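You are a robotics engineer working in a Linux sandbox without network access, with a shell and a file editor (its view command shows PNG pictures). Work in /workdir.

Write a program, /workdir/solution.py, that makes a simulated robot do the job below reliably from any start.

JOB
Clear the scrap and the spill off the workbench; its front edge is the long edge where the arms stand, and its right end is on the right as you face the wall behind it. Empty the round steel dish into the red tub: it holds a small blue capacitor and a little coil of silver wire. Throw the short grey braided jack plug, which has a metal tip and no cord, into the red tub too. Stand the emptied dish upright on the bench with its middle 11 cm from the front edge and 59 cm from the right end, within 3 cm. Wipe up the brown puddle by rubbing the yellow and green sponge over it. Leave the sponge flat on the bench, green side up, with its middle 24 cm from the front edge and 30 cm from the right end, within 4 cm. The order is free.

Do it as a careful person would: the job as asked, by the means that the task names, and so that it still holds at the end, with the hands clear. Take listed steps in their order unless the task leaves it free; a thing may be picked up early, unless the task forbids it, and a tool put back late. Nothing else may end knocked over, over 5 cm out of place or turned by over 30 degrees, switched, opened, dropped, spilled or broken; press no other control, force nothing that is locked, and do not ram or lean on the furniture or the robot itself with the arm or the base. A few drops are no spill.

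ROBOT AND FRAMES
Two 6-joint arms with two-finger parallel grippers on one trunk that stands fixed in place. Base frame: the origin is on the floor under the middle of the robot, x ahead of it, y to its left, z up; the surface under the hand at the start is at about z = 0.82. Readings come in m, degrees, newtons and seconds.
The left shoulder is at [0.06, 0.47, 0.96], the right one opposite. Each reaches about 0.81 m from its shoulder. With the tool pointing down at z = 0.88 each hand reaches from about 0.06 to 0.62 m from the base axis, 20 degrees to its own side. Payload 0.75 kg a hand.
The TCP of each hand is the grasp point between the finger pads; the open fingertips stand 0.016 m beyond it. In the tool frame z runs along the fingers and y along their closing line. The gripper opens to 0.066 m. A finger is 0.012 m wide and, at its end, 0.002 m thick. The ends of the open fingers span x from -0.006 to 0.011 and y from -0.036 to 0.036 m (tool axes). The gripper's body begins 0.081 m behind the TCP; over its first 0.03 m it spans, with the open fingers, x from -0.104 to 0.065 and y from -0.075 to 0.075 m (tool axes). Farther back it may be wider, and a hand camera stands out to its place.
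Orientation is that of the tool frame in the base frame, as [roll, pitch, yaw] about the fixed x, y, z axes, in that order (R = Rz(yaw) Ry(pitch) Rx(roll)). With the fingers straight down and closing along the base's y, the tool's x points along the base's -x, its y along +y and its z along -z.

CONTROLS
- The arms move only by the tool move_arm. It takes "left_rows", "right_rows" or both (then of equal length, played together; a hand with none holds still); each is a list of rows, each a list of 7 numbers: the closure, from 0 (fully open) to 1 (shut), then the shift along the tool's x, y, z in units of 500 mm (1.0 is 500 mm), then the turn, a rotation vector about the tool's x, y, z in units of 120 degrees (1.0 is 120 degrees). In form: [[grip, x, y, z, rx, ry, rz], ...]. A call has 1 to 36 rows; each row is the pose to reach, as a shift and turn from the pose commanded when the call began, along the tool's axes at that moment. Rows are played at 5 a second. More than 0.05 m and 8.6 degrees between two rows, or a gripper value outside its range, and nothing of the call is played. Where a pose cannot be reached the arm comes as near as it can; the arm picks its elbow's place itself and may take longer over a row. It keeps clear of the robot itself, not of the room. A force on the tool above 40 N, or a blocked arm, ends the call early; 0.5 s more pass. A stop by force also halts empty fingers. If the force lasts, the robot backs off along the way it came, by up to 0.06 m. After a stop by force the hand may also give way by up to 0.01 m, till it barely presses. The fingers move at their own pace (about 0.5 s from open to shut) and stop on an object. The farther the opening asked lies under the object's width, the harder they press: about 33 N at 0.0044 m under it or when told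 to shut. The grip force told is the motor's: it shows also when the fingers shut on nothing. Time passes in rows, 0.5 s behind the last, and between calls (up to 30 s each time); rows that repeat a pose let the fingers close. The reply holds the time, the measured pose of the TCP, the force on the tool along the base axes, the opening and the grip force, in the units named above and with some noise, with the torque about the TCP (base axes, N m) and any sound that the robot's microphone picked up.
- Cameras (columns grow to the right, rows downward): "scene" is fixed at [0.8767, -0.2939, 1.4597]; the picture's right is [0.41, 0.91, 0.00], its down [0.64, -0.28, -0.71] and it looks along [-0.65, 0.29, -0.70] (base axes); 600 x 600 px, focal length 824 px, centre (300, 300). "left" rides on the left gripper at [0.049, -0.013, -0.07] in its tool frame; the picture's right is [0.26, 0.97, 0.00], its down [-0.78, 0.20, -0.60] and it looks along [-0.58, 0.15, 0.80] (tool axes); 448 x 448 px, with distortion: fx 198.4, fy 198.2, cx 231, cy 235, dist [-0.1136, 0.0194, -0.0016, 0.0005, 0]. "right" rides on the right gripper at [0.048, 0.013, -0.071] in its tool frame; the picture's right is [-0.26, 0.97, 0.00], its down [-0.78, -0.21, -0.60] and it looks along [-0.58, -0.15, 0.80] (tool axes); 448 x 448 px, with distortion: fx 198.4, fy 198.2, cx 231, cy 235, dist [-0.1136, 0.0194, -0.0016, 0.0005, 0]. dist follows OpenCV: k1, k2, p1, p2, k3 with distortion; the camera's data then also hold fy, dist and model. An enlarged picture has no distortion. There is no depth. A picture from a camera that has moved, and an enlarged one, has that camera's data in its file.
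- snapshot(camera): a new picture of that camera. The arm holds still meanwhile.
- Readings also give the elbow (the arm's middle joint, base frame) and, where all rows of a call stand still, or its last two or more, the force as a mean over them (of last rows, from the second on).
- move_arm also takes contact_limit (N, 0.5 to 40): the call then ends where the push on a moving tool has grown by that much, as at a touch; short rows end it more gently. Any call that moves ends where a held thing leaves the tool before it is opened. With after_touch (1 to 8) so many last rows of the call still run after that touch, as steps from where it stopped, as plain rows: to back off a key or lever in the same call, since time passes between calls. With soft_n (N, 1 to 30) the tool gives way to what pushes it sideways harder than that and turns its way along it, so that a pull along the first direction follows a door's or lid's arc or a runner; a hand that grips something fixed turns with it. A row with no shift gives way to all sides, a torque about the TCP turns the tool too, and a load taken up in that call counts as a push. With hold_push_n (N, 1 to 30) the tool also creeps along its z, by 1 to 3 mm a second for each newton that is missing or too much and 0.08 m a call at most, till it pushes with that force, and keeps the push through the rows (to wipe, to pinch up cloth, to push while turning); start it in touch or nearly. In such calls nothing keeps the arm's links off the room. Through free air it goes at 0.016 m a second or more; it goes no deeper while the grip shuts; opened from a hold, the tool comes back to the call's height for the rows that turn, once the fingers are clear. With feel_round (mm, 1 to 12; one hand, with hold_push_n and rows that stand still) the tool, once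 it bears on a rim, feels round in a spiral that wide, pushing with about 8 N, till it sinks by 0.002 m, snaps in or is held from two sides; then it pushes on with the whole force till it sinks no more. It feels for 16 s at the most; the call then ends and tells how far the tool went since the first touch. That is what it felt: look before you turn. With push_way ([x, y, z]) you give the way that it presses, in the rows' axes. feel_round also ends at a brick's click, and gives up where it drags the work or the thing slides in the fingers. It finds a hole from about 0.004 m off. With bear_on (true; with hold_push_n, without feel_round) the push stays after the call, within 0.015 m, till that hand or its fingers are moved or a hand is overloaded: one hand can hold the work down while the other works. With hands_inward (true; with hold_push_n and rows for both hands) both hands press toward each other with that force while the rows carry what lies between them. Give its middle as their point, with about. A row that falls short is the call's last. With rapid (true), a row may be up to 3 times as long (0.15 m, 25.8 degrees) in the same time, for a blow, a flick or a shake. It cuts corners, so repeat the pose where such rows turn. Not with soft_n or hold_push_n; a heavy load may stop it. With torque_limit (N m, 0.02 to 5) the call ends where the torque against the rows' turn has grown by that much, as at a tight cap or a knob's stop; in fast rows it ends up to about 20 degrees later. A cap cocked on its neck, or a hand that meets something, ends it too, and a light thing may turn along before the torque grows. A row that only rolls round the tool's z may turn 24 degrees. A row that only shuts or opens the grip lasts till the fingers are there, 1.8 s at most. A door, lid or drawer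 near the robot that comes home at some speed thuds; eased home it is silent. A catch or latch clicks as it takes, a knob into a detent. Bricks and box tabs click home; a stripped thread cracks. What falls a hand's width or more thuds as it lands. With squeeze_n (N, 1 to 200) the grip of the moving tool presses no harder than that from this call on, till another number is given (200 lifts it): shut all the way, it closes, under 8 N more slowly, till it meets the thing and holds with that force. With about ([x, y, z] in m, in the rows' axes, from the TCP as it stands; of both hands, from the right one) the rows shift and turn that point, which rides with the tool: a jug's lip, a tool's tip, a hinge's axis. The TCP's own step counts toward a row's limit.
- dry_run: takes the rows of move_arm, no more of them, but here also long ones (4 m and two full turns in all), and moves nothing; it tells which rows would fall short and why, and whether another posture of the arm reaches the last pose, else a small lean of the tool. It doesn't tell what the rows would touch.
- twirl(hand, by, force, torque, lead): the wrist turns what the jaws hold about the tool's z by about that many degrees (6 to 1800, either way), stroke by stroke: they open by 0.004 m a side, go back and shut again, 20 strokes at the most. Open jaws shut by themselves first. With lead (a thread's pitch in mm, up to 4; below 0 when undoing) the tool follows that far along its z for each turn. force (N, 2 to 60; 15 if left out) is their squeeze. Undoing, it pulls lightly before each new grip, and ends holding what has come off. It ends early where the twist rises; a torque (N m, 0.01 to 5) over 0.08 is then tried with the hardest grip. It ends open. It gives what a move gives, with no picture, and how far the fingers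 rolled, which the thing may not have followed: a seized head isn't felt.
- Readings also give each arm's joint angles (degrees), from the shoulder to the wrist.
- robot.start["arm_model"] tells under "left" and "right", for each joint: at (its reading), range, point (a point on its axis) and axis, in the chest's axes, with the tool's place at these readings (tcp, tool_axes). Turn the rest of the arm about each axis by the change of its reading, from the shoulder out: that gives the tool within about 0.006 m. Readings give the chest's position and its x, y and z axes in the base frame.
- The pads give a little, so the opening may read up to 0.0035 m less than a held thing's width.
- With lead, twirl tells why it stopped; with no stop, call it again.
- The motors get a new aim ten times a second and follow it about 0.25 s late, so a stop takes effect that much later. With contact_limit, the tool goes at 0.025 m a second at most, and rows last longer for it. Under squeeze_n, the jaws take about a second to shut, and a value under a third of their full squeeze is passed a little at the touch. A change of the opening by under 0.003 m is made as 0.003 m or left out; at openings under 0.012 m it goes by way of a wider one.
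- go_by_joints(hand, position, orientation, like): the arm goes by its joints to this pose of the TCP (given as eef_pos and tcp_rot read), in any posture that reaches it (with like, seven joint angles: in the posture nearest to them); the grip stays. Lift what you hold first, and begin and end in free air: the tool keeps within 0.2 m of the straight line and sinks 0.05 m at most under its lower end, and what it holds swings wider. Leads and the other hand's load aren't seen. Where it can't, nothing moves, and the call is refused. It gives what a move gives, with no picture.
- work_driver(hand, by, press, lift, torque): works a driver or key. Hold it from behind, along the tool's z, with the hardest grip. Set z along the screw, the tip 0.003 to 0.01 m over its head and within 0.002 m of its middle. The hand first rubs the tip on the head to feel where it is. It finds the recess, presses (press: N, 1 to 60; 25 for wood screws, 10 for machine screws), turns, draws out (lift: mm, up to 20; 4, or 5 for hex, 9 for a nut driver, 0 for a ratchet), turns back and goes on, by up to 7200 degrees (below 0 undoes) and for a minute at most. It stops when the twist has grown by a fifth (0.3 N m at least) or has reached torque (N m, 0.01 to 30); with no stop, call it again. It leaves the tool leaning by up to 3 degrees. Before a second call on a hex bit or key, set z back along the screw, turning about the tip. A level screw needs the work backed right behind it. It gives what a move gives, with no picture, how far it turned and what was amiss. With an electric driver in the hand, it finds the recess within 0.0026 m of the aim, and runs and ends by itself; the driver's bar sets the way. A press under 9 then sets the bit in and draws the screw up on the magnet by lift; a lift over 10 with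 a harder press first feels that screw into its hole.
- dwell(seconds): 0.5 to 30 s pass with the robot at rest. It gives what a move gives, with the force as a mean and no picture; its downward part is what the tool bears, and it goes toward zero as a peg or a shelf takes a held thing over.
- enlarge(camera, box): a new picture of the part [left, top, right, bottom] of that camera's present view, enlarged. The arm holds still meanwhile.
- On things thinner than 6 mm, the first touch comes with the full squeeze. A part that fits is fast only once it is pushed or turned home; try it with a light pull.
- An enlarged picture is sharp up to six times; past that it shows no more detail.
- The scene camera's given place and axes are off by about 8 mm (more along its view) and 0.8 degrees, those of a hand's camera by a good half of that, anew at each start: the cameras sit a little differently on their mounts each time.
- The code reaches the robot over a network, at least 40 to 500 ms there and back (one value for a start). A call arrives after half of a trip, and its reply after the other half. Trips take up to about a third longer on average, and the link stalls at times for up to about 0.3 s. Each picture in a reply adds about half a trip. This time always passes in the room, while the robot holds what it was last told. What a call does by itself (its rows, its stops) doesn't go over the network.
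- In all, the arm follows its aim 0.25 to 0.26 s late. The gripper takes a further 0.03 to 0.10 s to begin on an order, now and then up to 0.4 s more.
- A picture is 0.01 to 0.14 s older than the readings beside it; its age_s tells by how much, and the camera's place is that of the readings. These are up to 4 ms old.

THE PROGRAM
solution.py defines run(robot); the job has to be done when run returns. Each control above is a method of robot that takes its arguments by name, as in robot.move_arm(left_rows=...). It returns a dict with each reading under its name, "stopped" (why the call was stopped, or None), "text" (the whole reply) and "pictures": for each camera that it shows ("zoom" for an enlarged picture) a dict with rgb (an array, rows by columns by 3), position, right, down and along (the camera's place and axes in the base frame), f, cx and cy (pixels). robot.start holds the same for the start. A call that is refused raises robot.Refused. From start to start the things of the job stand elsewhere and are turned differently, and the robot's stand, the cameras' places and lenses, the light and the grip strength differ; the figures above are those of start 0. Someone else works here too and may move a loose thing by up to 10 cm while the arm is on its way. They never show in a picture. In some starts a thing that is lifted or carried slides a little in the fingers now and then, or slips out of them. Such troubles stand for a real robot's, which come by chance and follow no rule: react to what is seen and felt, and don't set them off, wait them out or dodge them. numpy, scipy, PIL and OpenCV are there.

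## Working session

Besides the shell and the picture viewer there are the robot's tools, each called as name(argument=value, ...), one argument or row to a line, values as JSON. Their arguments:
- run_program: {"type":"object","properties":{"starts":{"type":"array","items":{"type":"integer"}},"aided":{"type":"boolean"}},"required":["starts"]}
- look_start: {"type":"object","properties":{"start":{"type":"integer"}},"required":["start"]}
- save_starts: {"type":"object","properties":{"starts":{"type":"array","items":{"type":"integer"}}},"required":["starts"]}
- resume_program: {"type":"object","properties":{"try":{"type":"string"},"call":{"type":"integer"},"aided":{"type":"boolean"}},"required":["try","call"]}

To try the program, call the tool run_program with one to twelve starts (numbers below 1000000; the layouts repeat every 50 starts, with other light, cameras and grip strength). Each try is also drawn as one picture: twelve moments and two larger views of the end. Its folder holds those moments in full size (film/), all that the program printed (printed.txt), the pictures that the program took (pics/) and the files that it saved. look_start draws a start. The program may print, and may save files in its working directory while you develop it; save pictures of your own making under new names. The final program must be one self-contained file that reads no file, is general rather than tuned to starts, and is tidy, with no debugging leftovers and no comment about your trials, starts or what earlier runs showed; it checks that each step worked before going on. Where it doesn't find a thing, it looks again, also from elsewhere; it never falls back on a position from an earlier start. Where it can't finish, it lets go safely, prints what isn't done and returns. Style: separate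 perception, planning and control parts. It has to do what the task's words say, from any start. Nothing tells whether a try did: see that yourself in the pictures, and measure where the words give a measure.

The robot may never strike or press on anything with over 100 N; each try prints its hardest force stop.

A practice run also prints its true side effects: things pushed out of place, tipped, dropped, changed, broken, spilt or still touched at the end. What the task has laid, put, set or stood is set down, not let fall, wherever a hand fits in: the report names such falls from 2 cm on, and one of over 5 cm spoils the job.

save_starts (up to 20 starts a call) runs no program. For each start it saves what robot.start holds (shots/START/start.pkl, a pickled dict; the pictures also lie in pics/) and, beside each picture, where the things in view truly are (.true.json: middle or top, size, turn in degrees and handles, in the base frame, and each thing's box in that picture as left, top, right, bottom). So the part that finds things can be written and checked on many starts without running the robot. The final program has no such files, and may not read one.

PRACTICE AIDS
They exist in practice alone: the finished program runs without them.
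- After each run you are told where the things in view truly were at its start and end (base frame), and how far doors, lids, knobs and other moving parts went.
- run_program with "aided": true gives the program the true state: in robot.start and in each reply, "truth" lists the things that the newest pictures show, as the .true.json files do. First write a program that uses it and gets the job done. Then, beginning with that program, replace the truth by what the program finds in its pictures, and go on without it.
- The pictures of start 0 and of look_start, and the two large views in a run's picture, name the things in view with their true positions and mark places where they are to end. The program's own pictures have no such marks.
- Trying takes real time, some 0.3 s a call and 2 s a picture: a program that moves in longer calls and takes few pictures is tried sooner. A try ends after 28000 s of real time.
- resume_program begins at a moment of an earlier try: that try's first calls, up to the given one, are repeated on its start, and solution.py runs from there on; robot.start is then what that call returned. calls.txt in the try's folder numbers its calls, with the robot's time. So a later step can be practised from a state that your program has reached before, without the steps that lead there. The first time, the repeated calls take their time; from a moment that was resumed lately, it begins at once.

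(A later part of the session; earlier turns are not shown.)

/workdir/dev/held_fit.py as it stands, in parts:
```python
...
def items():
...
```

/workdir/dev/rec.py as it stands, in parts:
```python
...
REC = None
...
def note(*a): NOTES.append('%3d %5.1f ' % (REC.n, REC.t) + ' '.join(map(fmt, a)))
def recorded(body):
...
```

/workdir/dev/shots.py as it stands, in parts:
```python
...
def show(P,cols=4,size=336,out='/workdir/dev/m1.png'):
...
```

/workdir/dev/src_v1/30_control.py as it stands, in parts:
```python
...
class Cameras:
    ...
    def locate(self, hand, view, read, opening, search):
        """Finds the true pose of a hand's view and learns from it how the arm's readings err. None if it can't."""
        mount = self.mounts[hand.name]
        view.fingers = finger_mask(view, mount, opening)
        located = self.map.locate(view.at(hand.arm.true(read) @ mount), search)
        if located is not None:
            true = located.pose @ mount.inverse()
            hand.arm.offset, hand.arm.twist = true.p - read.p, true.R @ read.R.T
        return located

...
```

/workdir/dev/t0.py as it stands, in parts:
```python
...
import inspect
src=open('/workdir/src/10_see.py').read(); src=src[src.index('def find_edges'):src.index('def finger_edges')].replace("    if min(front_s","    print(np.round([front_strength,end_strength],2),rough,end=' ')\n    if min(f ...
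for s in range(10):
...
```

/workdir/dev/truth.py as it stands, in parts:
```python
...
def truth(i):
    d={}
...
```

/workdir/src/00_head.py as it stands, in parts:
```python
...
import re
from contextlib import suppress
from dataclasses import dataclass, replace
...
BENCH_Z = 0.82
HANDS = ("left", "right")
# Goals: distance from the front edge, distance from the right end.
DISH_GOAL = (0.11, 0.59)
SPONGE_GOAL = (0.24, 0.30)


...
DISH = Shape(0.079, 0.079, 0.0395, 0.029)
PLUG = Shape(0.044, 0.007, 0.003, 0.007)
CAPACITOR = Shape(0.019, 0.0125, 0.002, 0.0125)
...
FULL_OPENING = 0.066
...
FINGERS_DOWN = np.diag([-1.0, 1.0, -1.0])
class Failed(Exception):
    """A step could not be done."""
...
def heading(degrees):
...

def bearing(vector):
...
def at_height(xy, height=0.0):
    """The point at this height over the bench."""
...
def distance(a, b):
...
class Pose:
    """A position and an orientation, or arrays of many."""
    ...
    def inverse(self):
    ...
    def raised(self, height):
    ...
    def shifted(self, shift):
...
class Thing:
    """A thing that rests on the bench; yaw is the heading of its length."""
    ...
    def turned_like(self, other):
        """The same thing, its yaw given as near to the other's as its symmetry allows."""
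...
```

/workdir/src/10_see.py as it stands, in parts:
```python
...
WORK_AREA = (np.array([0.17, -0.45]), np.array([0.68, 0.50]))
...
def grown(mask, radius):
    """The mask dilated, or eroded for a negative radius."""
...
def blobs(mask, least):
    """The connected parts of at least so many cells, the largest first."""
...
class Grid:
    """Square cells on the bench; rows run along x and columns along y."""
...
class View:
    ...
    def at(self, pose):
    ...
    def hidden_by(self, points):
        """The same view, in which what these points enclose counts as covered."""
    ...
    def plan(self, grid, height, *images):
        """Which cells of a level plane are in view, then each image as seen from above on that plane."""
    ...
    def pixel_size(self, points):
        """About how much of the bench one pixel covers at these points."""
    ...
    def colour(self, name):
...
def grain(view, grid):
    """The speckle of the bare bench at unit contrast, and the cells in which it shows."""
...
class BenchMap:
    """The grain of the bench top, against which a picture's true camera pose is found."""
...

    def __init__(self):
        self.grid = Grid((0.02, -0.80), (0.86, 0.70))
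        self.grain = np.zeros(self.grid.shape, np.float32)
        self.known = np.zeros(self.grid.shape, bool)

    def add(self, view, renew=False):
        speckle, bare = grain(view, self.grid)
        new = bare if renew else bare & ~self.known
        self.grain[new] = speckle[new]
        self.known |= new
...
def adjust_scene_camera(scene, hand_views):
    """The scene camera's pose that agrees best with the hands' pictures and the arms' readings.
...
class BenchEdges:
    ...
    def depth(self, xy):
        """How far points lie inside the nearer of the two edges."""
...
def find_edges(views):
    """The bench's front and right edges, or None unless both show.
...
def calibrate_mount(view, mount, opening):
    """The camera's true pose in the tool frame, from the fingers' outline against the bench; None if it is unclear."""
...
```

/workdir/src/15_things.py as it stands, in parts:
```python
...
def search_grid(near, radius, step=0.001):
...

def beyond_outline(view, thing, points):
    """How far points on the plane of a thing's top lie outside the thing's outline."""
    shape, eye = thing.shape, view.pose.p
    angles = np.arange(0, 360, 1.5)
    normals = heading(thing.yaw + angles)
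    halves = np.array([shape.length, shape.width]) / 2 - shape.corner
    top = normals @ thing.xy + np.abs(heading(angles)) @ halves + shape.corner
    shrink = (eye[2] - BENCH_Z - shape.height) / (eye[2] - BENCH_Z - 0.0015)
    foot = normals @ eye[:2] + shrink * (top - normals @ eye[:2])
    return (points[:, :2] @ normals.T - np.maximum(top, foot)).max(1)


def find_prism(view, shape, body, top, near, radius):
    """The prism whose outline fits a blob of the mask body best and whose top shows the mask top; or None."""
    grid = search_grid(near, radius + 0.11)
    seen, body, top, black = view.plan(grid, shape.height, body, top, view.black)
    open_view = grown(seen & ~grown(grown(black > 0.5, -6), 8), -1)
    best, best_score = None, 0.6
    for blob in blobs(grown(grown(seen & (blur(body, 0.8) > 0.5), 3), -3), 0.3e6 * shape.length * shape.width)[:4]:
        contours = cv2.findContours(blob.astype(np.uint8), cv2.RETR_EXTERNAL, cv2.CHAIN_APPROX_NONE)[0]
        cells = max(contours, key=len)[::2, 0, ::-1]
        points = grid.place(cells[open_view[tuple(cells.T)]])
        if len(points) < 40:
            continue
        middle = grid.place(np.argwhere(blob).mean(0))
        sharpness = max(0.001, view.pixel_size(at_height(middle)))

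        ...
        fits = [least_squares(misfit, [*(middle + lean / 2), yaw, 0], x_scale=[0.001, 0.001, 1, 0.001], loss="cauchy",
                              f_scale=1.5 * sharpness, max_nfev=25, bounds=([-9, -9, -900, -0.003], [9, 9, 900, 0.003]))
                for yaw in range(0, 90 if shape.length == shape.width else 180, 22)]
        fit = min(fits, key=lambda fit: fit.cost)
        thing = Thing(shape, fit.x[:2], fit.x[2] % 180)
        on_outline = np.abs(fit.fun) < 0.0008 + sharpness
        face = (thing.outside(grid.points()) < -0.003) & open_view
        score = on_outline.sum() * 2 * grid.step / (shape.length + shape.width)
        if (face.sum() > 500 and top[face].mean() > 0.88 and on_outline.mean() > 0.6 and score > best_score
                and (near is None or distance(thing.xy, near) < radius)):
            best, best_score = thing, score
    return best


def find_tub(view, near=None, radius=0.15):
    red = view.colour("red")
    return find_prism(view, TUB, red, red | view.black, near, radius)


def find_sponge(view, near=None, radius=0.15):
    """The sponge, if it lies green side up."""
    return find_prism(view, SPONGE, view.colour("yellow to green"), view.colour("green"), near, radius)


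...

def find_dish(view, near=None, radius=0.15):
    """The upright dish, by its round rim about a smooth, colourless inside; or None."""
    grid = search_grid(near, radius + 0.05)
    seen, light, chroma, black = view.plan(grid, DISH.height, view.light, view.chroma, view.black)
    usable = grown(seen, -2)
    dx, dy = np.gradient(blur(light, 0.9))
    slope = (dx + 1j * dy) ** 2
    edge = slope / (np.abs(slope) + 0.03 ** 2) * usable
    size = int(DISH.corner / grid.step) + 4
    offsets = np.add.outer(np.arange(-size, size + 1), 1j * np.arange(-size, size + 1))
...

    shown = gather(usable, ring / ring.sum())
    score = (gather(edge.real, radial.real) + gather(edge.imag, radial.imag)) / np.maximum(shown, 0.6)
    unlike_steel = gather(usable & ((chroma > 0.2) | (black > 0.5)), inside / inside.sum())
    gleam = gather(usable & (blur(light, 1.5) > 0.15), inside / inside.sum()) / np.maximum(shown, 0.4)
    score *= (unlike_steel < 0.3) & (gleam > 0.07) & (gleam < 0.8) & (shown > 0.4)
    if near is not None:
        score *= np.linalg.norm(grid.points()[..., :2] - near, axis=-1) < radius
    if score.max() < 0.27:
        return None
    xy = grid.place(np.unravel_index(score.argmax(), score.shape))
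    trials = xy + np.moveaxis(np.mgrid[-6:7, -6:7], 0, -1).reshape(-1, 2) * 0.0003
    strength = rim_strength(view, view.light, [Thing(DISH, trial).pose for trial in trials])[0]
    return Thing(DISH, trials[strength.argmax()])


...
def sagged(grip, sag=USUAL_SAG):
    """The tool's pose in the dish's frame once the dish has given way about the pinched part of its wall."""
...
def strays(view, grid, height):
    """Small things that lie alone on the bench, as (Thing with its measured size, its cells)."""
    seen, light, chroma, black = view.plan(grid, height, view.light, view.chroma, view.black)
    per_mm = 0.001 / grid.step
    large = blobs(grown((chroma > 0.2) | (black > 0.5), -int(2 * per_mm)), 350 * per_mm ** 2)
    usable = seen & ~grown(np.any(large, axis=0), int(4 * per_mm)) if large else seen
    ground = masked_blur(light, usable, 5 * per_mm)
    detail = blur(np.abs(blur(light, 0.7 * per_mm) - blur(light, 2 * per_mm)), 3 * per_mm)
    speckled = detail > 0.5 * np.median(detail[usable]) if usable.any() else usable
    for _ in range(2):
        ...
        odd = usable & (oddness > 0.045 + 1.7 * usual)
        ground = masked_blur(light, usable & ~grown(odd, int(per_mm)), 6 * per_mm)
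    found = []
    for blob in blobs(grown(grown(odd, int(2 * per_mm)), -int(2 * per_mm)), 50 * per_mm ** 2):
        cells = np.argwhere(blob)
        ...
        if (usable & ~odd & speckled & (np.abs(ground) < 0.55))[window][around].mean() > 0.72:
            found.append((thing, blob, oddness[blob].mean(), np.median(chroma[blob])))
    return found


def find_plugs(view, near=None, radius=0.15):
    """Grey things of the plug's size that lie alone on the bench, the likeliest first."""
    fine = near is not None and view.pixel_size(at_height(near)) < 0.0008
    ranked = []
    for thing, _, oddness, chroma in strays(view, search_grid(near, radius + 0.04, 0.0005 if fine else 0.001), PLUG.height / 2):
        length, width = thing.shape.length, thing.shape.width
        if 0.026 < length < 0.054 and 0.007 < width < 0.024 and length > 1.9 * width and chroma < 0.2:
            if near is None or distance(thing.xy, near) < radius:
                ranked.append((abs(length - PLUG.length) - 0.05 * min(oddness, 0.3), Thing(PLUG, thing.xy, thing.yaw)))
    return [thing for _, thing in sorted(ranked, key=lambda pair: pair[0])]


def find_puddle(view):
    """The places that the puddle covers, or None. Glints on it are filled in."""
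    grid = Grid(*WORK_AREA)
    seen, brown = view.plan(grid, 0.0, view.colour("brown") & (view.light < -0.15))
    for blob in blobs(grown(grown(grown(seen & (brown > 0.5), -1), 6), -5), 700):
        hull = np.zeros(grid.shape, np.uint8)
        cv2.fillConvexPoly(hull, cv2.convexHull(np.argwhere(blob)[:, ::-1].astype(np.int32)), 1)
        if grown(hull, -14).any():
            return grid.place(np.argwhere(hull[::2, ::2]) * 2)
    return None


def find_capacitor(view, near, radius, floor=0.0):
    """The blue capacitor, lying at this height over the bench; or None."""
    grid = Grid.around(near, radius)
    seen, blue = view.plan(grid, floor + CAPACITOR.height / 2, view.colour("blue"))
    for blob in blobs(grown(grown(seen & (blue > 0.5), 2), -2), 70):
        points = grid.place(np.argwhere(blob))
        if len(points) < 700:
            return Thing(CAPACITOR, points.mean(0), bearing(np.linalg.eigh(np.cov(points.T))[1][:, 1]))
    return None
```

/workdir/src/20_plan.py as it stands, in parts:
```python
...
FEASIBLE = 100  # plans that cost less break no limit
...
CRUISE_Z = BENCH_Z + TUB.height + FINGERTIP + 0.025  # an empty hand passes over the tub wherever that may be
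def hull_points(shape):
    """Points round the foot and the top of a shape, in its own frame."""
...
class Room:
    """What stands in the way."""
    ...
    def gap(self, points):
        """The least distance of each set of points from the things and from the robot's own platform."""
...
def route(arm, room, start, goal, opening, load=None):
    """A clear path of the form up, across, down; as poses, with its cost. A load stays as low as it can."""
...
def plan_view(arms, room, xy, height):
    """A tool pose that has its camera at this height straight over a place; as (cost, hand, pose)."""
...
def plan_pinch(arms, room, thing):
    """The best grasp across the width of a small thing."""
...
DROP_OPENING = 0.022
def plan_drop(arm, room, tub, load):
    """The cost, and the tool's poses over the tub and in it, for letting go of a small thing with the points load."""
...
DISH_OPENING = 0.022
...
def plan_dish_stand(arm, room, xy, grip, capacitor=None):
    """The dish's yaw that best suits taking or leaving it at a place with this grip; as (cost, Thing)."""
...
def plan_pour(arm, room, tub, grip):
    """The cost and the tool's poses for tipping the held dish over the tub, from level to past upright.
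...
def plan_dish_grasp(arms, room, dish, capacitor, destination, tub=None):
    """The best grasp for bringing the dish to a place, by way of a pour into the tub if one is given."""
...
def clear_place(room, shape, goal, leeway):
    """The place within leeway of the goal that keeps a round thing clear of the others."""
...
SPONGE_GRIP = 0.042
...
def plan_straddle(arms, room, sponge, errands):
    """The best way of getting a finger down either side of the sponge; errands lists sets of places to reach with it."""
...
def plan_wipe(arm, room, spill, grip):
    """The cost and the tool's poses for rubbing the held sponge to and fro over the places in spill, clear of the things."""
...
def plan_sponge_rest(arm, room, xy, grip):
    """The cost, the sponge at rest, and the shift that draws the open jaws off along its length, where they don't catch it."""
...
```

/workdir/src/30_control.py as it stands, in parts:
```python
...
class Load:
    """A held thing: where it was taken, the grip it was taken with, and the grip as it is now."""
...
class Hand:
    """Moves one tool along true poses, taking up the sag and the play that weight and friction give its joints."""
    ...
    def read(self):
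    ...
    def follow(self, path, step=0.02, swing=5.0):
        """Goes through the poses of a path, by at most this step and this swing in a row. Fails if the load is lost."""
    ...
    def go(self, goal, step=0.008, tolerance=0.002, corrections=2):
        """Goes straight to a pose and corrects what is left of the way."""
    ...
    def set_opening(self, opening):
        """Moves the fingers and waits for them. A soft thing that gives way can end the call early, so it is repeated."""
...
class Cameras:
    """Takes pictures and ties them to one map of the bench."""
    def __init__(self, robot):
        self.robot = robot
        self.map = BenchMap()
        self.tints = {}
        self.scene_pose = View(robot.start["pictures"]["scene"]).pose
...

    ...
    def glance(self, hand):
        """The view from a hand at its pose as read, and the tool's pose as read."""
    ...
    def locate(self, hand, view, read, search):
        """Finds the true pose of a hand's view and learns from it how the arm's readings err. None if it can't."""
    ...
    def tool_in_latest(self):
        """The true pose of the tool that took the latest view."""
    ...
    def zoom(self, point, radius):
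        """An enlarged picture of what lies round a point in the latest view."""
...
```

```bash
cd /workdir && python - <<'E'
def sub(p,a,b):
    s=open(p).read(); assert s.count(a)==1,(p,a,s.count(a)); open(p,'w').write(s.replace(a,b))
T='src/15_things.py'
s=open(T).read()
s=s[:s.index('def find_plugs(')]+'''def find_plugs(view, near=None, radius=0.15):
    """Grey things of the plug's size that lie alone on the bench, the likeliest first."""
    fine = near is not None and view.pixel_size(at_height(near)) < 0.0008
    ranked = []
    for thing, oddness, chroma in strays(view, search_grid(near, radius + 0.04, 0.0005 if fine else 0.001), PLUG.height / 2):
        length, width = thing.shape.length, thing.shape.width
        if 0.026 < length < 0.054 and 0.007 < width < 0.024 and length > 1.9 * width and chroma < 0.2:
            ranked.append((abs(length - PLUG.length) - 0.05 * min(oddness, 0.3), Thing(PLUG, thing.xy, thing.yaw)))
    return [thing for _, thing in sorted(ranked, key=lambda pair: pair[0]) if within(thing, near, radius)]


def find_capacitors(view, near=None, radius=0.15, floor=0.0):
    """Blue things of the capacitor's size that lie at this height over the bench."""
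    grid = search_grid(near, radius + 0.02)
    seen, blue = view.plan(grid, floor + CAPACITOR.height / 2, view.colour("blue"))
    found = []
    for blob in blobs(grown(grown(seen & (blue > 0.5), 2), -2), 70):
        points = grid.place(np.argwhere(blob))
        if len(points) < 700:
            found.append(Thing(CAPACITOR, points.mean(0), bearing(np.linalg.eigh(np.cov(points.T))[1][:, 1])))
    return [thing for thing in found if within(thing, near, radius)]


def find_coils(view, near=None, radius=0.15):
    return []


def find_puddle(view):
    """The places that the puddle covers, or None. Glints on it are filled in."""
    grid = Grid(*WORK_AREA)
    seen, brown = view.plan(grid, 0.0, view.colour("brown") & (view.light < -0.15))
    for blob in blobs(grown(grown(grown(seen & (brown > 0.5), -1), 6), -5), 700):
        hull = np.zeros(grid.shape, np.uint8)
        cv2.fillConvexPoly(hull, cv2.convexHull(np.argwhere(blob)[:, ::-1].astype(np.int32)), 1)
        if grown(hull, -14).any():
            return grid.place(np.argwhere(hull[::2, ::2]) * 2)
    return None


def find_stains(view, spill, room):
    """The places round a wiped spill that are still brown."""
    grid = Grid(spill.min(0) - 0.02, spill.max(0) + 0.02)
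    for thing in room.things:
        view = view.hidden_by(thing.pose @ hull_points(thing.shape))
    seen, brown = view.plan(grid, 0.0, view.colour("brown") & (view.light < -0.15))
    return grid.place(np.argwhere(grown(grown(seen & (brown > 0.5), -1), 1)))


def tub_contents(view, tub):
    return {"plug", "capacitor", "coil"}
'''
s=s.replace('''def beyond_outline(''','''def within(thing, near, radius):
    return near is None or distance(thing.xy, near) < radius


def beyond_outline(''')
s=s.replace('''    """The prism whose outline fits a blob of the mask body best and whose top shows the mask top; or None."""''','''    """The prisms whose outline fits a blob of the mask body and whose top shows the mask top, the best first."""''')
s=s.replace("    best, best_score = None, 0.6\n","    ranked = []\n")
s=s.replace('''        if (face.sum() > 500 and top[face].mean() > 0.88 and on_outline.mean() > 0.6 and score > best_score
                and (near is None or distance(thing.xy, near) < radius)):
            best, best_score = thing, score
    return best
''','''        if face.sum() > 500 and top[face].mean() > 0.88 and on_outline.mean() > 0.6 and score > 0.6:
            ranked.append((-score, thing))
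    return likeliest(ranked, near, radius)
''')
s=s.replace('''def within(thing, near, radius):
    return near is None or distance(thing.xy, near) < radius
''','''def likeliest(ranked, near, radius):
    """The things of the pairs (doubt, thing) that lie within the radius, the least doubtful first."""
    things = [thing for _, thing in sorted(ranked, key=lambda pair: pair[0])]
    return [thing for thing in things if near is None or distance(thing.xy, near) < radius]
''')
s=s.replace("    return [thing for _, thing in sorted(ranked, key=lambda pair: pair[0]) if within(thing, near, radius)]","    return likeliest(ranked, near, radius)")
s=s.replace('''    found = []
    for blob in blobs(grown(grown(seen & (blue''','''    ranked = []
    for blob in blobs(grown(grown(seen & (blue''').replace('''            found.append(Thing(CAPACITOR, points.mean(0), bearing(np.linalg.eigh(np.cov(points.T))[1][:, 1])))
    return [thing for thing in found if within(thing, near, radius)]''','''            along = np.linalg.eigh(np.cov(points.T))[1][:, 1]
            ranked.append((abs(len(points) - 250), Thing(CAPACITOR, points.mean(0), bearing(along))))
    return likeliest(ranked, near, radius)''')
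s=s.replace("def find_tub(","def find_tubs(").replace("def find_sponge(","def find_sponges(").replace('"""The sponge, if it lies green side up."""','"""Sponges that lie green side up."""').replace("def find_prism(","def find_prisms(").replace("return find_prism(","return find_prisms(")
s=s.replace("def find_dish(","def find_dishes(").replace('"""The upright dish, by its round rim about a smooth, colourless inside; or None."""','"""The likeliest upright dish, if any, by its round rim about a smooth, colourless inside."""')
s=s.replace("    if score.max() < 0.27:\n        return None\n","    if score.max() < 0.27:\n        return []\n").replace("    return Thing(DISH, trials[strength.argmax()])","    return [Thing(DISH, trials[strength.argmax()])]")
s=s.replace("found.append((thing, blob, oddness","found.append((thing, oddness").replace("as (Thing with its measured size, its cells).","as (Thing with its measured size, contrast, chroma).")
open(T,'w').write(s)
E
cat > src/40_job.py <<'E'


# ---------------------------------------------------------------- the job: getting about and finding things

SURVEY_PLACES = {"right": [(0.33, -0.16, 1.06), (0.36, -0.33, 1.10), (0.31, -0.44, 1.11)],
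                 "left": [(0.36, 0.03, 1.04), (0.38, 0.30, 1.04)]}
PARKED = {"left": Pose(np.array([0.27, 0.42, 1.08]), FINGERS_DOWN), "right": Pose(np.array([0.27, -0.42, 1.10]), FINGERS_DOWN)}
SAFE_Z = 1.10
SEARCH_PLACES = [np.array(place) for place in product((0.30, 0.46), (-0.2, 0.02, 0.24))]
SEARCH_RADIUS = 0.14
FINDERS = {"tub": find_tubs, "dish": find_dishes, "sponge": find_sponges,
           "plug": find_plugs, "capacitor": find_capacitors, "coil": find_coils}
SCRAP = ("plug", "capacitor", "coil")


class Workcell:
    """The robot at the bench: what it knows of the things, how it finds them and how it gets about."""

    def __init__(self, robot):
        readings = dict(robot.start)
        self.hands = {name: Hand(robot, readings, name) for name in HANDS}
        self.arms = {name: hand.arm for name, hand in self.hands.items()}
        self.cameras = Cameras(robot)
        self.survey_shots = []
        self.edges = None
        self.things = {}  # those that rest on the bench, as last seen
        self.clutter = []  # where small things lie that are not part of the job

    def room(self, *without):
        return Room(thing for name, thing in self.things.items() if name not in without)

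    def travel(self, hand, goal):
        load = hand.load.points if hand.load else None
        hand.follow(route(hand.arm, self.room(), hand.pose, goal, hand.aimed_opening, load)[0], 0.012 if hand.load else 0.02)

    def park(self, but=None):
        """Takes the empty hands out of the way and out of the scene camera's view of the bench."""
        for hand in self.hands.values():
            if hand is not but and not hand.load and distance(hand.pose.p, PARKED[hand.name].p) > 0.05:
                if hand.pose.p[2] < CRUISE_Z:
                    hand.follow([hand.pose.raised(CRUISE_Z - hand.pose.p[2])], 0.008)
                hand.aimed_opening = FULL_OPENING
                self.travel(hand, PARKED[hand.name])

    def survey(self):
        """Calibrates the cameras against each other and finds the bench's edges. Each call adds views from new places."""
        cameras, shots = self.cameras, self.survey_shots
        aside = len(shots) * np.array([0.003, -0.003, 0.001])
        self.hands["right"].follow([self.hands["right"].pose.raised(max(SAFE_Z - self.hands["right"].pose.p[2], 0))])
        for name, places in SURVEY_PLACES.items():
            hand = self.hands[name]
            for place in places:
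                hand.follow([Pose(place + aside, FINGERS_DOWN)], 0.025)
                shots.append((hand, *cameras.glance(hand)))
            hand.follow([PARKED[name]], 0.025)
            mounts = [calibrate_mount(view, hand.given_mount, hand.opening) for owner, view, _ in shots if owner is hand]
            mounts = [mount for mount in mounts if mount is not None] or [hand.given_mount]
            hand.arm.camera = min(mounts, key=lambda mount: sum(distance(mount.p, other.p) for other in mounts))
        scene = cameras.scene()
        cameras.map = BenchMap(scene)
        ties = [(view.at(read @ hand.arm.camera), read.p, cameras.locate(hand, view, read, 70)) for hand, view, read in shots]
        cameras.scene_pose = adjust_scene_camera(scene, [tie for tie in ties if tie[2] is not None])
        scene = scene.at(cameras.scene_pose)
        cameras.map = BenchMap(scene)
        located = [(hand, cameras.locate(hand, view, read, 50)) for hand, view, read in shots]
        located = [(hand, view) for hand, view in located if view is not None]
        if len({hand.name for hand, _ in located}) < len(HANDS):
            raise Failed("a hand's pictures don't match the scene camera's")
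        for _, view in located:
            cameras.map.add(view)
        self.edges = find_edges([scene, *(view for _, view in located)])
        if self.edges is None:
            raise Failed("the bench's edges don't show")

    def lies_free(self, name, thing):
        """Whether a small thing lies on the bench by itself, and didn't lie there as part of the clutter."""
        return (self.edges.depth(thing.xy) > 0 and self.room(name).gap(at_height(thing.xy)[None]) > 0.003
                and all(distance(thing.xy, place) > 0.012 for place in self.clutter))

    def spot(self, view, name):
        """Notes a thing's place if the view shows it, and says whether it does. Scrap seen from afar is enlarged."""
        known = self.things.get(name)
        found = FINDERS[name](view, known.xy, SEARCH_RADIUS) if known else FINDERS[name](view)
        for thing in sorted(found, key=lambda thing: bool(known) and distance(thing.xy, known.xy) > 0.015):
            if name in SCRAP and not self.lies_free(name, thing):
                continue
            if name in SCRAP and distance(view.pose.p, at_height(thing.xy)) > 0.3:
                thing = next(iter(FINDERS[name](self.cameras.zoom(at_height(thing.xy), 0.06), thing.xy, 0.015)), None)
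            if thing:
                self.things[name] = thing.turned_like(known or thing)
                return True
        return False

    def look_down_on(self, xy, height):
        """The view of a hand's camera from straight over a place."""
        _, name, pose = plan_view(self.arms, self.room(), xy, height)
        hand = self.hands[name]
        self.park(but=hand)
        self.travel(hand, pose)
        self.cameras.look(hand)
        hand.follow([pose], 0.008)
        return self.cameras.look(hand)

    def views(self, near=None):
        """Ever more thorough looks at the bench, beginning round a place if one is given."""
        places = SEARCH_PLACES if near is None else [near, *(place for place in SEARCH_PLACES if distance(place, near) < 0.22)]
        self.park()
        yield self.cameras.scene()
        for place in places:
            yield self.cameras.zoom(at_height(place), 0.16)
        for place in places:
            yield self.look_down_on(place, 0.26)

    def seek(self, name):
        """The thing as it is now, looked for from wherever it takes."""
        known = self.things.get(name)
        if not any(self.spot(view, name) for view in self.views(known.xy if known else None)):
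            raise Failed(f"the {name} is nowhere to be seen")
        return self.things[name]

    def unmoved(self, hand, name):
        """Looks at a thing from the hand, or else from the scene camera; says whether it is still where it was."""
        before, load = self.things[name], hand.load
        for look in (lambda: self.cameras.look(hand), self.cameras.scene, lambda: self.cameras.zoom(at_height(before.xy), 0.16)):
            view = look()
            if self.spot(view.hidden_by(hand.pose @ load.points) if load else view, name):
                after = self.things[name]
                return distance(before.xy, after.xy) < 0.01 and abs(after.yaw - before.yaw) < 10
        raise Failed(f"the {name} is out of sight")


# ---------------------------------------------------------------- the job: the steps

class Job:
    """Looks at what is left to do and does the first such thing, until nothing is left."""
    TRIES = 5

    def __init__(self, robot):
        self.cell = Workcell(robot)
        self.cameras = self.cell.cameras
        self.in_tub = set()
        self.pours = 0
        self.puddle = None  # the places that it covered at first
        self.stains = None  # the places that are brown now

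    def goal(self, name):
        return self.cell.edges.place(*GOALS[name])

    # ------------------------------------------------------------ taking and leaving things

    def take(self, name, grasp, opening):
        """Goes on to a thing, closes the fingers to this opening and lifts it."""
        cell, hand = self.cell, self.cell.hands[grasp.hand]
        if grasp.cost >= FEASIBLE:
            raise Failed(f"there is no way to take the {name}")
        cell.park(but=hand)
        hand.aimed_opening = grasp.opening
        cell.travel(hand, cell.things[name].pose @ grasp.stages[0])
        for stage in grasp.stages[1:3]:
            if not cell.unmoved(hand, name):
                raise Failed(f"the {name} has been moved")
            hand.go(cell.things[name].pose @ stage, 0.004)
        thing = cell.things[name]
        if grasp.stages[3:]:
            hand.follow([thing.pose @ stage for stage in grasp.stages[3:]], 0.002, 2)
            hand.go(thing.pose @ grasp.stages[-1], 0.003, corrections=1)
        self.cameras.look(hand)
        hand.set_opening(opening)
        if not hand.holds:
            raise Failed(f"the fingers missed the {name}")
        hand.load = Load(name, cell.things.pop(name), grasp.stages[-1], grasp.stages[-1])
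        hand.follow([hand.pose.raised(0.018)], 0.004)
        return hand

    def measure_grip(self, hand):
        """Learns the hand's true pose and how the dish lies in it."""
        view = self.cameras.look(hand)
        if hand.load.name == "dish":
            hand.load.grip = find_held_dish(view, self.cameras.tool_in_latest(), hand.load.first_grip) or hand.load.grip

    def lower(self, hand, thing, opening):
        """Sets the load down so that it rests as thing does, and opens the fingers."""
        self.cell.travel(hand, (thing.pose @ hand.load.grip).raised(0.018))
        self.measure_grip(hand)
        with suppress(Stopped):
            hand.go((thing.pose @ hand.load.grip).raised(-0.001), 0.003)
        if (hand.pose @ hand.load.points)[:, 2].min() > BENCH_Z + 0.012:
            raise Failed(f"the {hand.load.name} doesn't come down to the bench")
        self.cell.things[hand.load.name], hand.load = thing, None
        hand.set_opening(opening)

    def put_down(self, hand):
        """Leaves the dish or the sponge at its goal, and scrap where it was taken."""
        load, room = hand.load, self.cell.room()
        if load.name == "dish":
            self.measure_grip(hand)
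            place = clear_place(room, DISH, self.goal("dish"), 0.012)
            self.lower(hand, plan_dish_stand(hand.arm, room, place, load.grip)[1], DISH_OPENING)
        elif load.name == "sponge":
            _, sponge, shift = plan_sponge_rest(hand.arm, room, self.goal("sponge"), load.grip)
            self.lower(hand, sponge, FULL_OPENING)
            hand.follow([hand.pose.shifted(shift)], 0.004)
        else:
            self.lower(hand, load.origin, load.origin.shape.width + 0.019)
        hand.follow([hand.pose.raised(0.05)], 0.005)

    def bring_to_tub(self, hand, plan):
        """Carries the load to the first of the tool poses that plan gives for the tub as it then stands; returns them."""
        cell = self.cell
        for _ in range(3):
            cost, poses = plan(hand.arm, cell.room("tub"), cell.things["tub"], hand.load)
            if cost >= FEASIBLE:
                raise Failed(f"there is no way to bring the {hand.load.name} to the tub")
            cell.travel(hand, poses[0])
            if cell.unmoved(hand, "tub"):
                self.measure_grip(hand)
                cost, adjusted = plan(hand.arm, cell.room("tub"), cell.things["tub"], hand.load)
                poses = adjusted if cost < FEASIBLE else poses
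                cell.travel(hand, poses[0])
                return poses
        raise Failed("the tub keeps moving")

    def inspect_tub(self):
        tub = self.cell.things["tub"]
        self.cell.spot(self.cell.look_down_on(tub.xy, 0.2), "tub")
        tub = self.cell.things["tub"]
        self.in_tub |= tub_contents(self.cameras.zoom(at_height(tub.xy), 0.07), tub)

    def recover(self):
        """After a failed step: puts down what is still held, notes where a lost thing went, and opens the fingers."""
        for hand in self.cell.hands.values():
            for _ in range(2):
                with suppress(Failed):
                    if hand.load and hand.holds:
                        hand.follow([hand.pose.raised(0.015)], 0.005)
                        self.put_down(hand)
            if hand.load and not hand.holds:
                self.cell.things[hand.load.name] = replace(hand.load.origin, xy=(hand.pose @ hand.load.points).mean(0)[:2])
                hand.load = None
            if not hand.load and hand.aimed_opening < FULL_OPENING:
                hand.set_opening(min(hand.opening + 0.02, FULL_OPENING))

    # ------------------------------------------------------------ the steps

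    def throw(self, name):
        cell = self.cell
        cell.seek("tub")
        thing = cell.seek(name)
        hand = self.take(name, plan_pinch(cell.arms, cell.room(name), thing), 0.0)
        over, inside = self.bring_to_tub(hand, lambda arm, room, tub, load: plan_drop(arm, room, tub, load.points))
        hand.follow([inside], 0.006)
        hand.load = None
        hand.set_opening(max(DROP_OPENING, hand.opening + 0.01))
        hand.follow([over], 0.006)
        hand.aimed_opening = FULL_OPENING
        self.inspect_tub()
        self.in_tub &= {name}

    def throw_plug(self):
        self.throw("plug")

    def plan_dish(self, pour):
        cell = self.cell
        dish = cell.seek("dish")
        inside = find_capacitors(self.cameras.zoom(at_height(dish.xy, 0.015), 0.06), dish.xy, DISH.corner, 0.004)
        room, tub = (cell.room("dish", "tub"), cell.things["tub"]) if pour else (cell.room("dish"), None)
        return plan_dish_grasp(cell.arms, room, dish, next(iter(inside), None), self.goal("dish"), tub)

    def take_dish(self, grasp):
        hand = self.take("dish", grasp, 0.0)
        hand.load.grip = sagged(hand.load.grip)
        return hand

    def empty_dish(self):
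        self.cell.seek("tub")
        grasp = self.plan_dish(pour=True)
        if grasp.cost >= FEASIBLE:
            return self.stand_dish()
        hand = self.take_dish(grasp)
        self.measure_grip(hand)
        poses = self.bring_to_tub(hand, lambda arm, room, tub, load: plan_pour(arm, room, tub, load.grip))
        hand.follow(poses, 0.008, 3)
        hand.set_opening(hand.aimed_opening)
        self.pours += 1
        hand.follow(poses[::-1], 0.012, 5)
        self.put_down(hand)
        hand.aimed_opening = FULL_OPENING
        self.inspect_tub()

    def stand_dish(self):
        self.put_down(self.take_dish(self.plan_dish(pour=False)))

    def take_sponge(self, *errands):
        cell = self.cell
        sponge = cell.seek("sponge")
        return self.take("sponge", plan_straddle(cell.arms, cell.room("sponge"), sponge, errands), SPONGE_GRIP)

    def wipe(self):
        cell = self.cell
        if self.stains is None:
            raise Failed("the puddle is nowhere to be seen")
        round_stains = self.stains[np.argmax(self.stains @ heading(np.arange(0, 360, 90)).T, axis=0)]
        hand = self.take_sponge(0.2 * self.stains.mean(0) + 0.8 * round_stains, self.goal("sponge")[None])
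        cost, strokes = plan_wipe(hand.arm, cell.room(), self.stains, hand.load.grip)
        if cost >= FEASIBLE:
            raise Failed("there is no way to rub the sponge over the puddle")
        cell.travel(hand, strokes[0].raised(0.015))
        self.cameras.look(hand)
        hand.follow([pose.raised(-0.004) for pose in strokes + strokes[::-1]], 0.015)
        hand.follow([strokes[0].raised(0.018)], 0.006)
        self.put_down(hand)

    def lay_sponge(self):
        self.put_down(self.take_sponge(self.goal("sponge")[None]))

    # ------------------------------------------------------------ the checks

    def check_puddle(self):
        if self.puddle is None:
            found = (find_puddle(view) for view in self.cell.views())
            self.puddle = self.stains = next((places for places in found if places is not None), None)
            return False
        close = self.cameras.zoom(at_height(self.puddle.mean(0)), 0.1)
        stains = find_stains(close, self.puddle, self.cell.room())
        self.stains = self.puddle if len(stains) > 1500 else stains
        return len(stains) < 40

    def left_to_do(self):
        """Looks at the bench; gives the steps that are still needed, each with what is amiss."""
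        cell = self.cell
        cell.park()
        scene = self.cameras.scene()
        seen = {name for name in ("tub", "dish", "sponge") if cell.spot(scene, name)}
        wiped = self.check_puddle()

        def placed(name, tolerance):
            with suppress(Failed):
                return distance((cell.things[name] if name in seen else cell.seek(name)).xy, self.goal(name)) < tolerance

        checks = [("plug" in self.in_tub, self.throw_plug, "the jack plug is not seen in the tub"),
                  (self.in_tub >= {"capacitor", "coil"}, self.empty_dish, "the capacitor and the coil are not both seen in the tub"),
                  (placed("dish", 0.018), self.stand_dish, "the dish doesn't stand at its place"),
                  (wiped, self.wipe, "the puddle is not wiped up"),
                  (placed("sponge", 0.024), self.lay_sponge, "the sponge doesn't lie green side up at its place")]
        return {step: amiss for done, step, amiss in checks if not done}

    def attempt(self, step):
        try:
            step()
            return True
        except Failed as failure:
            print(f"{step.__name__}: {failure}")
            self.recover()
            return False

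    def run(self):
        if not any(self.attempt(self.cell.survey) for _ in range(3)):
            return print("Not done: nothing was moved, since the bench could not be surveyed.")
        tries = Counter()
        while True:
            needed = self.left_to_do()
            step = next((step for step in needed if tries[step] < self.TRIES), None)
            if step is None:
                return print("Not done: " + "; ".join(needed.values()) + "." if needed else "Done.")
            tries[step] += 1
            self.attempt(step)


def run(robot):
    Job(robot).run()
E
python - <<'E'
def sub(p,a,b):
    s=open(p).read(); assert s.count(a)==1,(p,a,s.count(a)); open(p,'w').write(s.replace(a,b))
H='/workdir/src/00_head.py'
sub(H,"DISH_GOAL = (0.11, 0.59)\nSPONGE_GOAL = (0.24, 0.30)\n",'GOALS = {"dish": (0.11, 0.59), "sponge": (0.24, 0.30)}\n')
sub(H,"from contextlib import","from collections import Counter\nfrom contextlib import")
S='/workdir/src/10_see.py'
sub(S,'''    def __init__(self):
        self.grid = Grid((0.02, -0.80), (0.86, 0.70))
        self.grain = np.zeros(self.grid.shape, np.float32)
        self.known = np.zeros(self.grid.shape, bool)

    def add(self, view, renew=False):
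        speckle, bare = grain(view, self.grid)
        new = bare if renew else bare & ~self.known
''','''    def __init__(self, view):
        self.grid = Grid((0.02, -0.80), (0.86, 0.70))
        self.grain, self.known = grain(view, self.grid)

    def add(self, view):
        speckle, bare = grain(view, self.grid)
        new = bare & ~self.known
''')
sub('/workdir/src/30_control.py',"        self.map = BenchMap()\n","        self.map = None\n")
E
cd /workdir; cat > dev/tail.py <<'E'
NAMES = dict(tub='red battery recycling tub', dish='steel dish', sponge='sponge', plug='braided jack plug', capacitor='blue capacitor', coil='tinned wire coil')
def _wrap(name, show):
    f = globals()[name]
    def g(*a, **k):
        r = f(*a, **k); note(name, *show(r)); return r
    globals()[name] = g
_gr = lambda r: (r.hand, r.cost, r.stages[-1])
_wrap('plan_pinch', _gr); _wrap('plan_dish_grasp', _gr); _wrap('plan_straddle', _gr)
_wrap('plan_drop', lambda r: (r[0], r[1][1]))
_wrap('plan_wipe', lambda r: (r[0], r[1] and r[1][0], r[1] and len(r[1])))
_wrap('plan_sponge_rest', lambda r: r)
_wrap('plan_view', lambda r: r)
_wrap('route', lambda r: (r[1], max(p.p[2] for p in r[0])))
_wrap('find_edges', lambda r: (None,) if r is None else (r.corner, bearing(r.inward)))
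_wrap('find_stains', lambda r: (len(r),))
_wrap('tub_contents', lambda r: (r,))
def _tr(n):
    t = REC.truth.get(NAMES[n]); return None if t is None else (t['centre'], t.get('yaw'), t.get('tilt'))
for _n, _f in list(FINDERS.items()):
    def _g(*a, _n=_n, _f=_f):
        r = _f(*a); note('find', _n, r or 'NONE', 'true', _tr(_n)); return r
    FINDERS[_n] = _g
_fh = find_held_dish
def find_held_dish(view, tool, grip):
    r = _fh(view, tool, grip)
    if r is None: note('held NONE', _tr('dish'))
    else: d = tool @ r.inverse(); note('held', d @ np.array([0, 0, 0.0145]), np.degrees(np.arccos(d.R[2, 2])), 'true', _tr('dish'))
    return r
_so = Hand.set_opening
def so(self, *a, **k):
    _so(self, *a, **k); note('grip', self.name, a, self.opening, self.readings[self.name + '_gripper_force'])
Hand.set_opening = so
_at = Job.attempt
def attempt(self, step):
    note('#### STEP', step.__name__); return _at(self, step)
Job.attempt = attempt
_print = print
def print(*a): note('PRINT', *a); _print(*a)
run = recorded(run)
E
sed -i 's/self.mounts\[hand.name\]/hand.arm.camera/g' dev/rec.py; sh dev/build.sh
```

```text
(no output)
```

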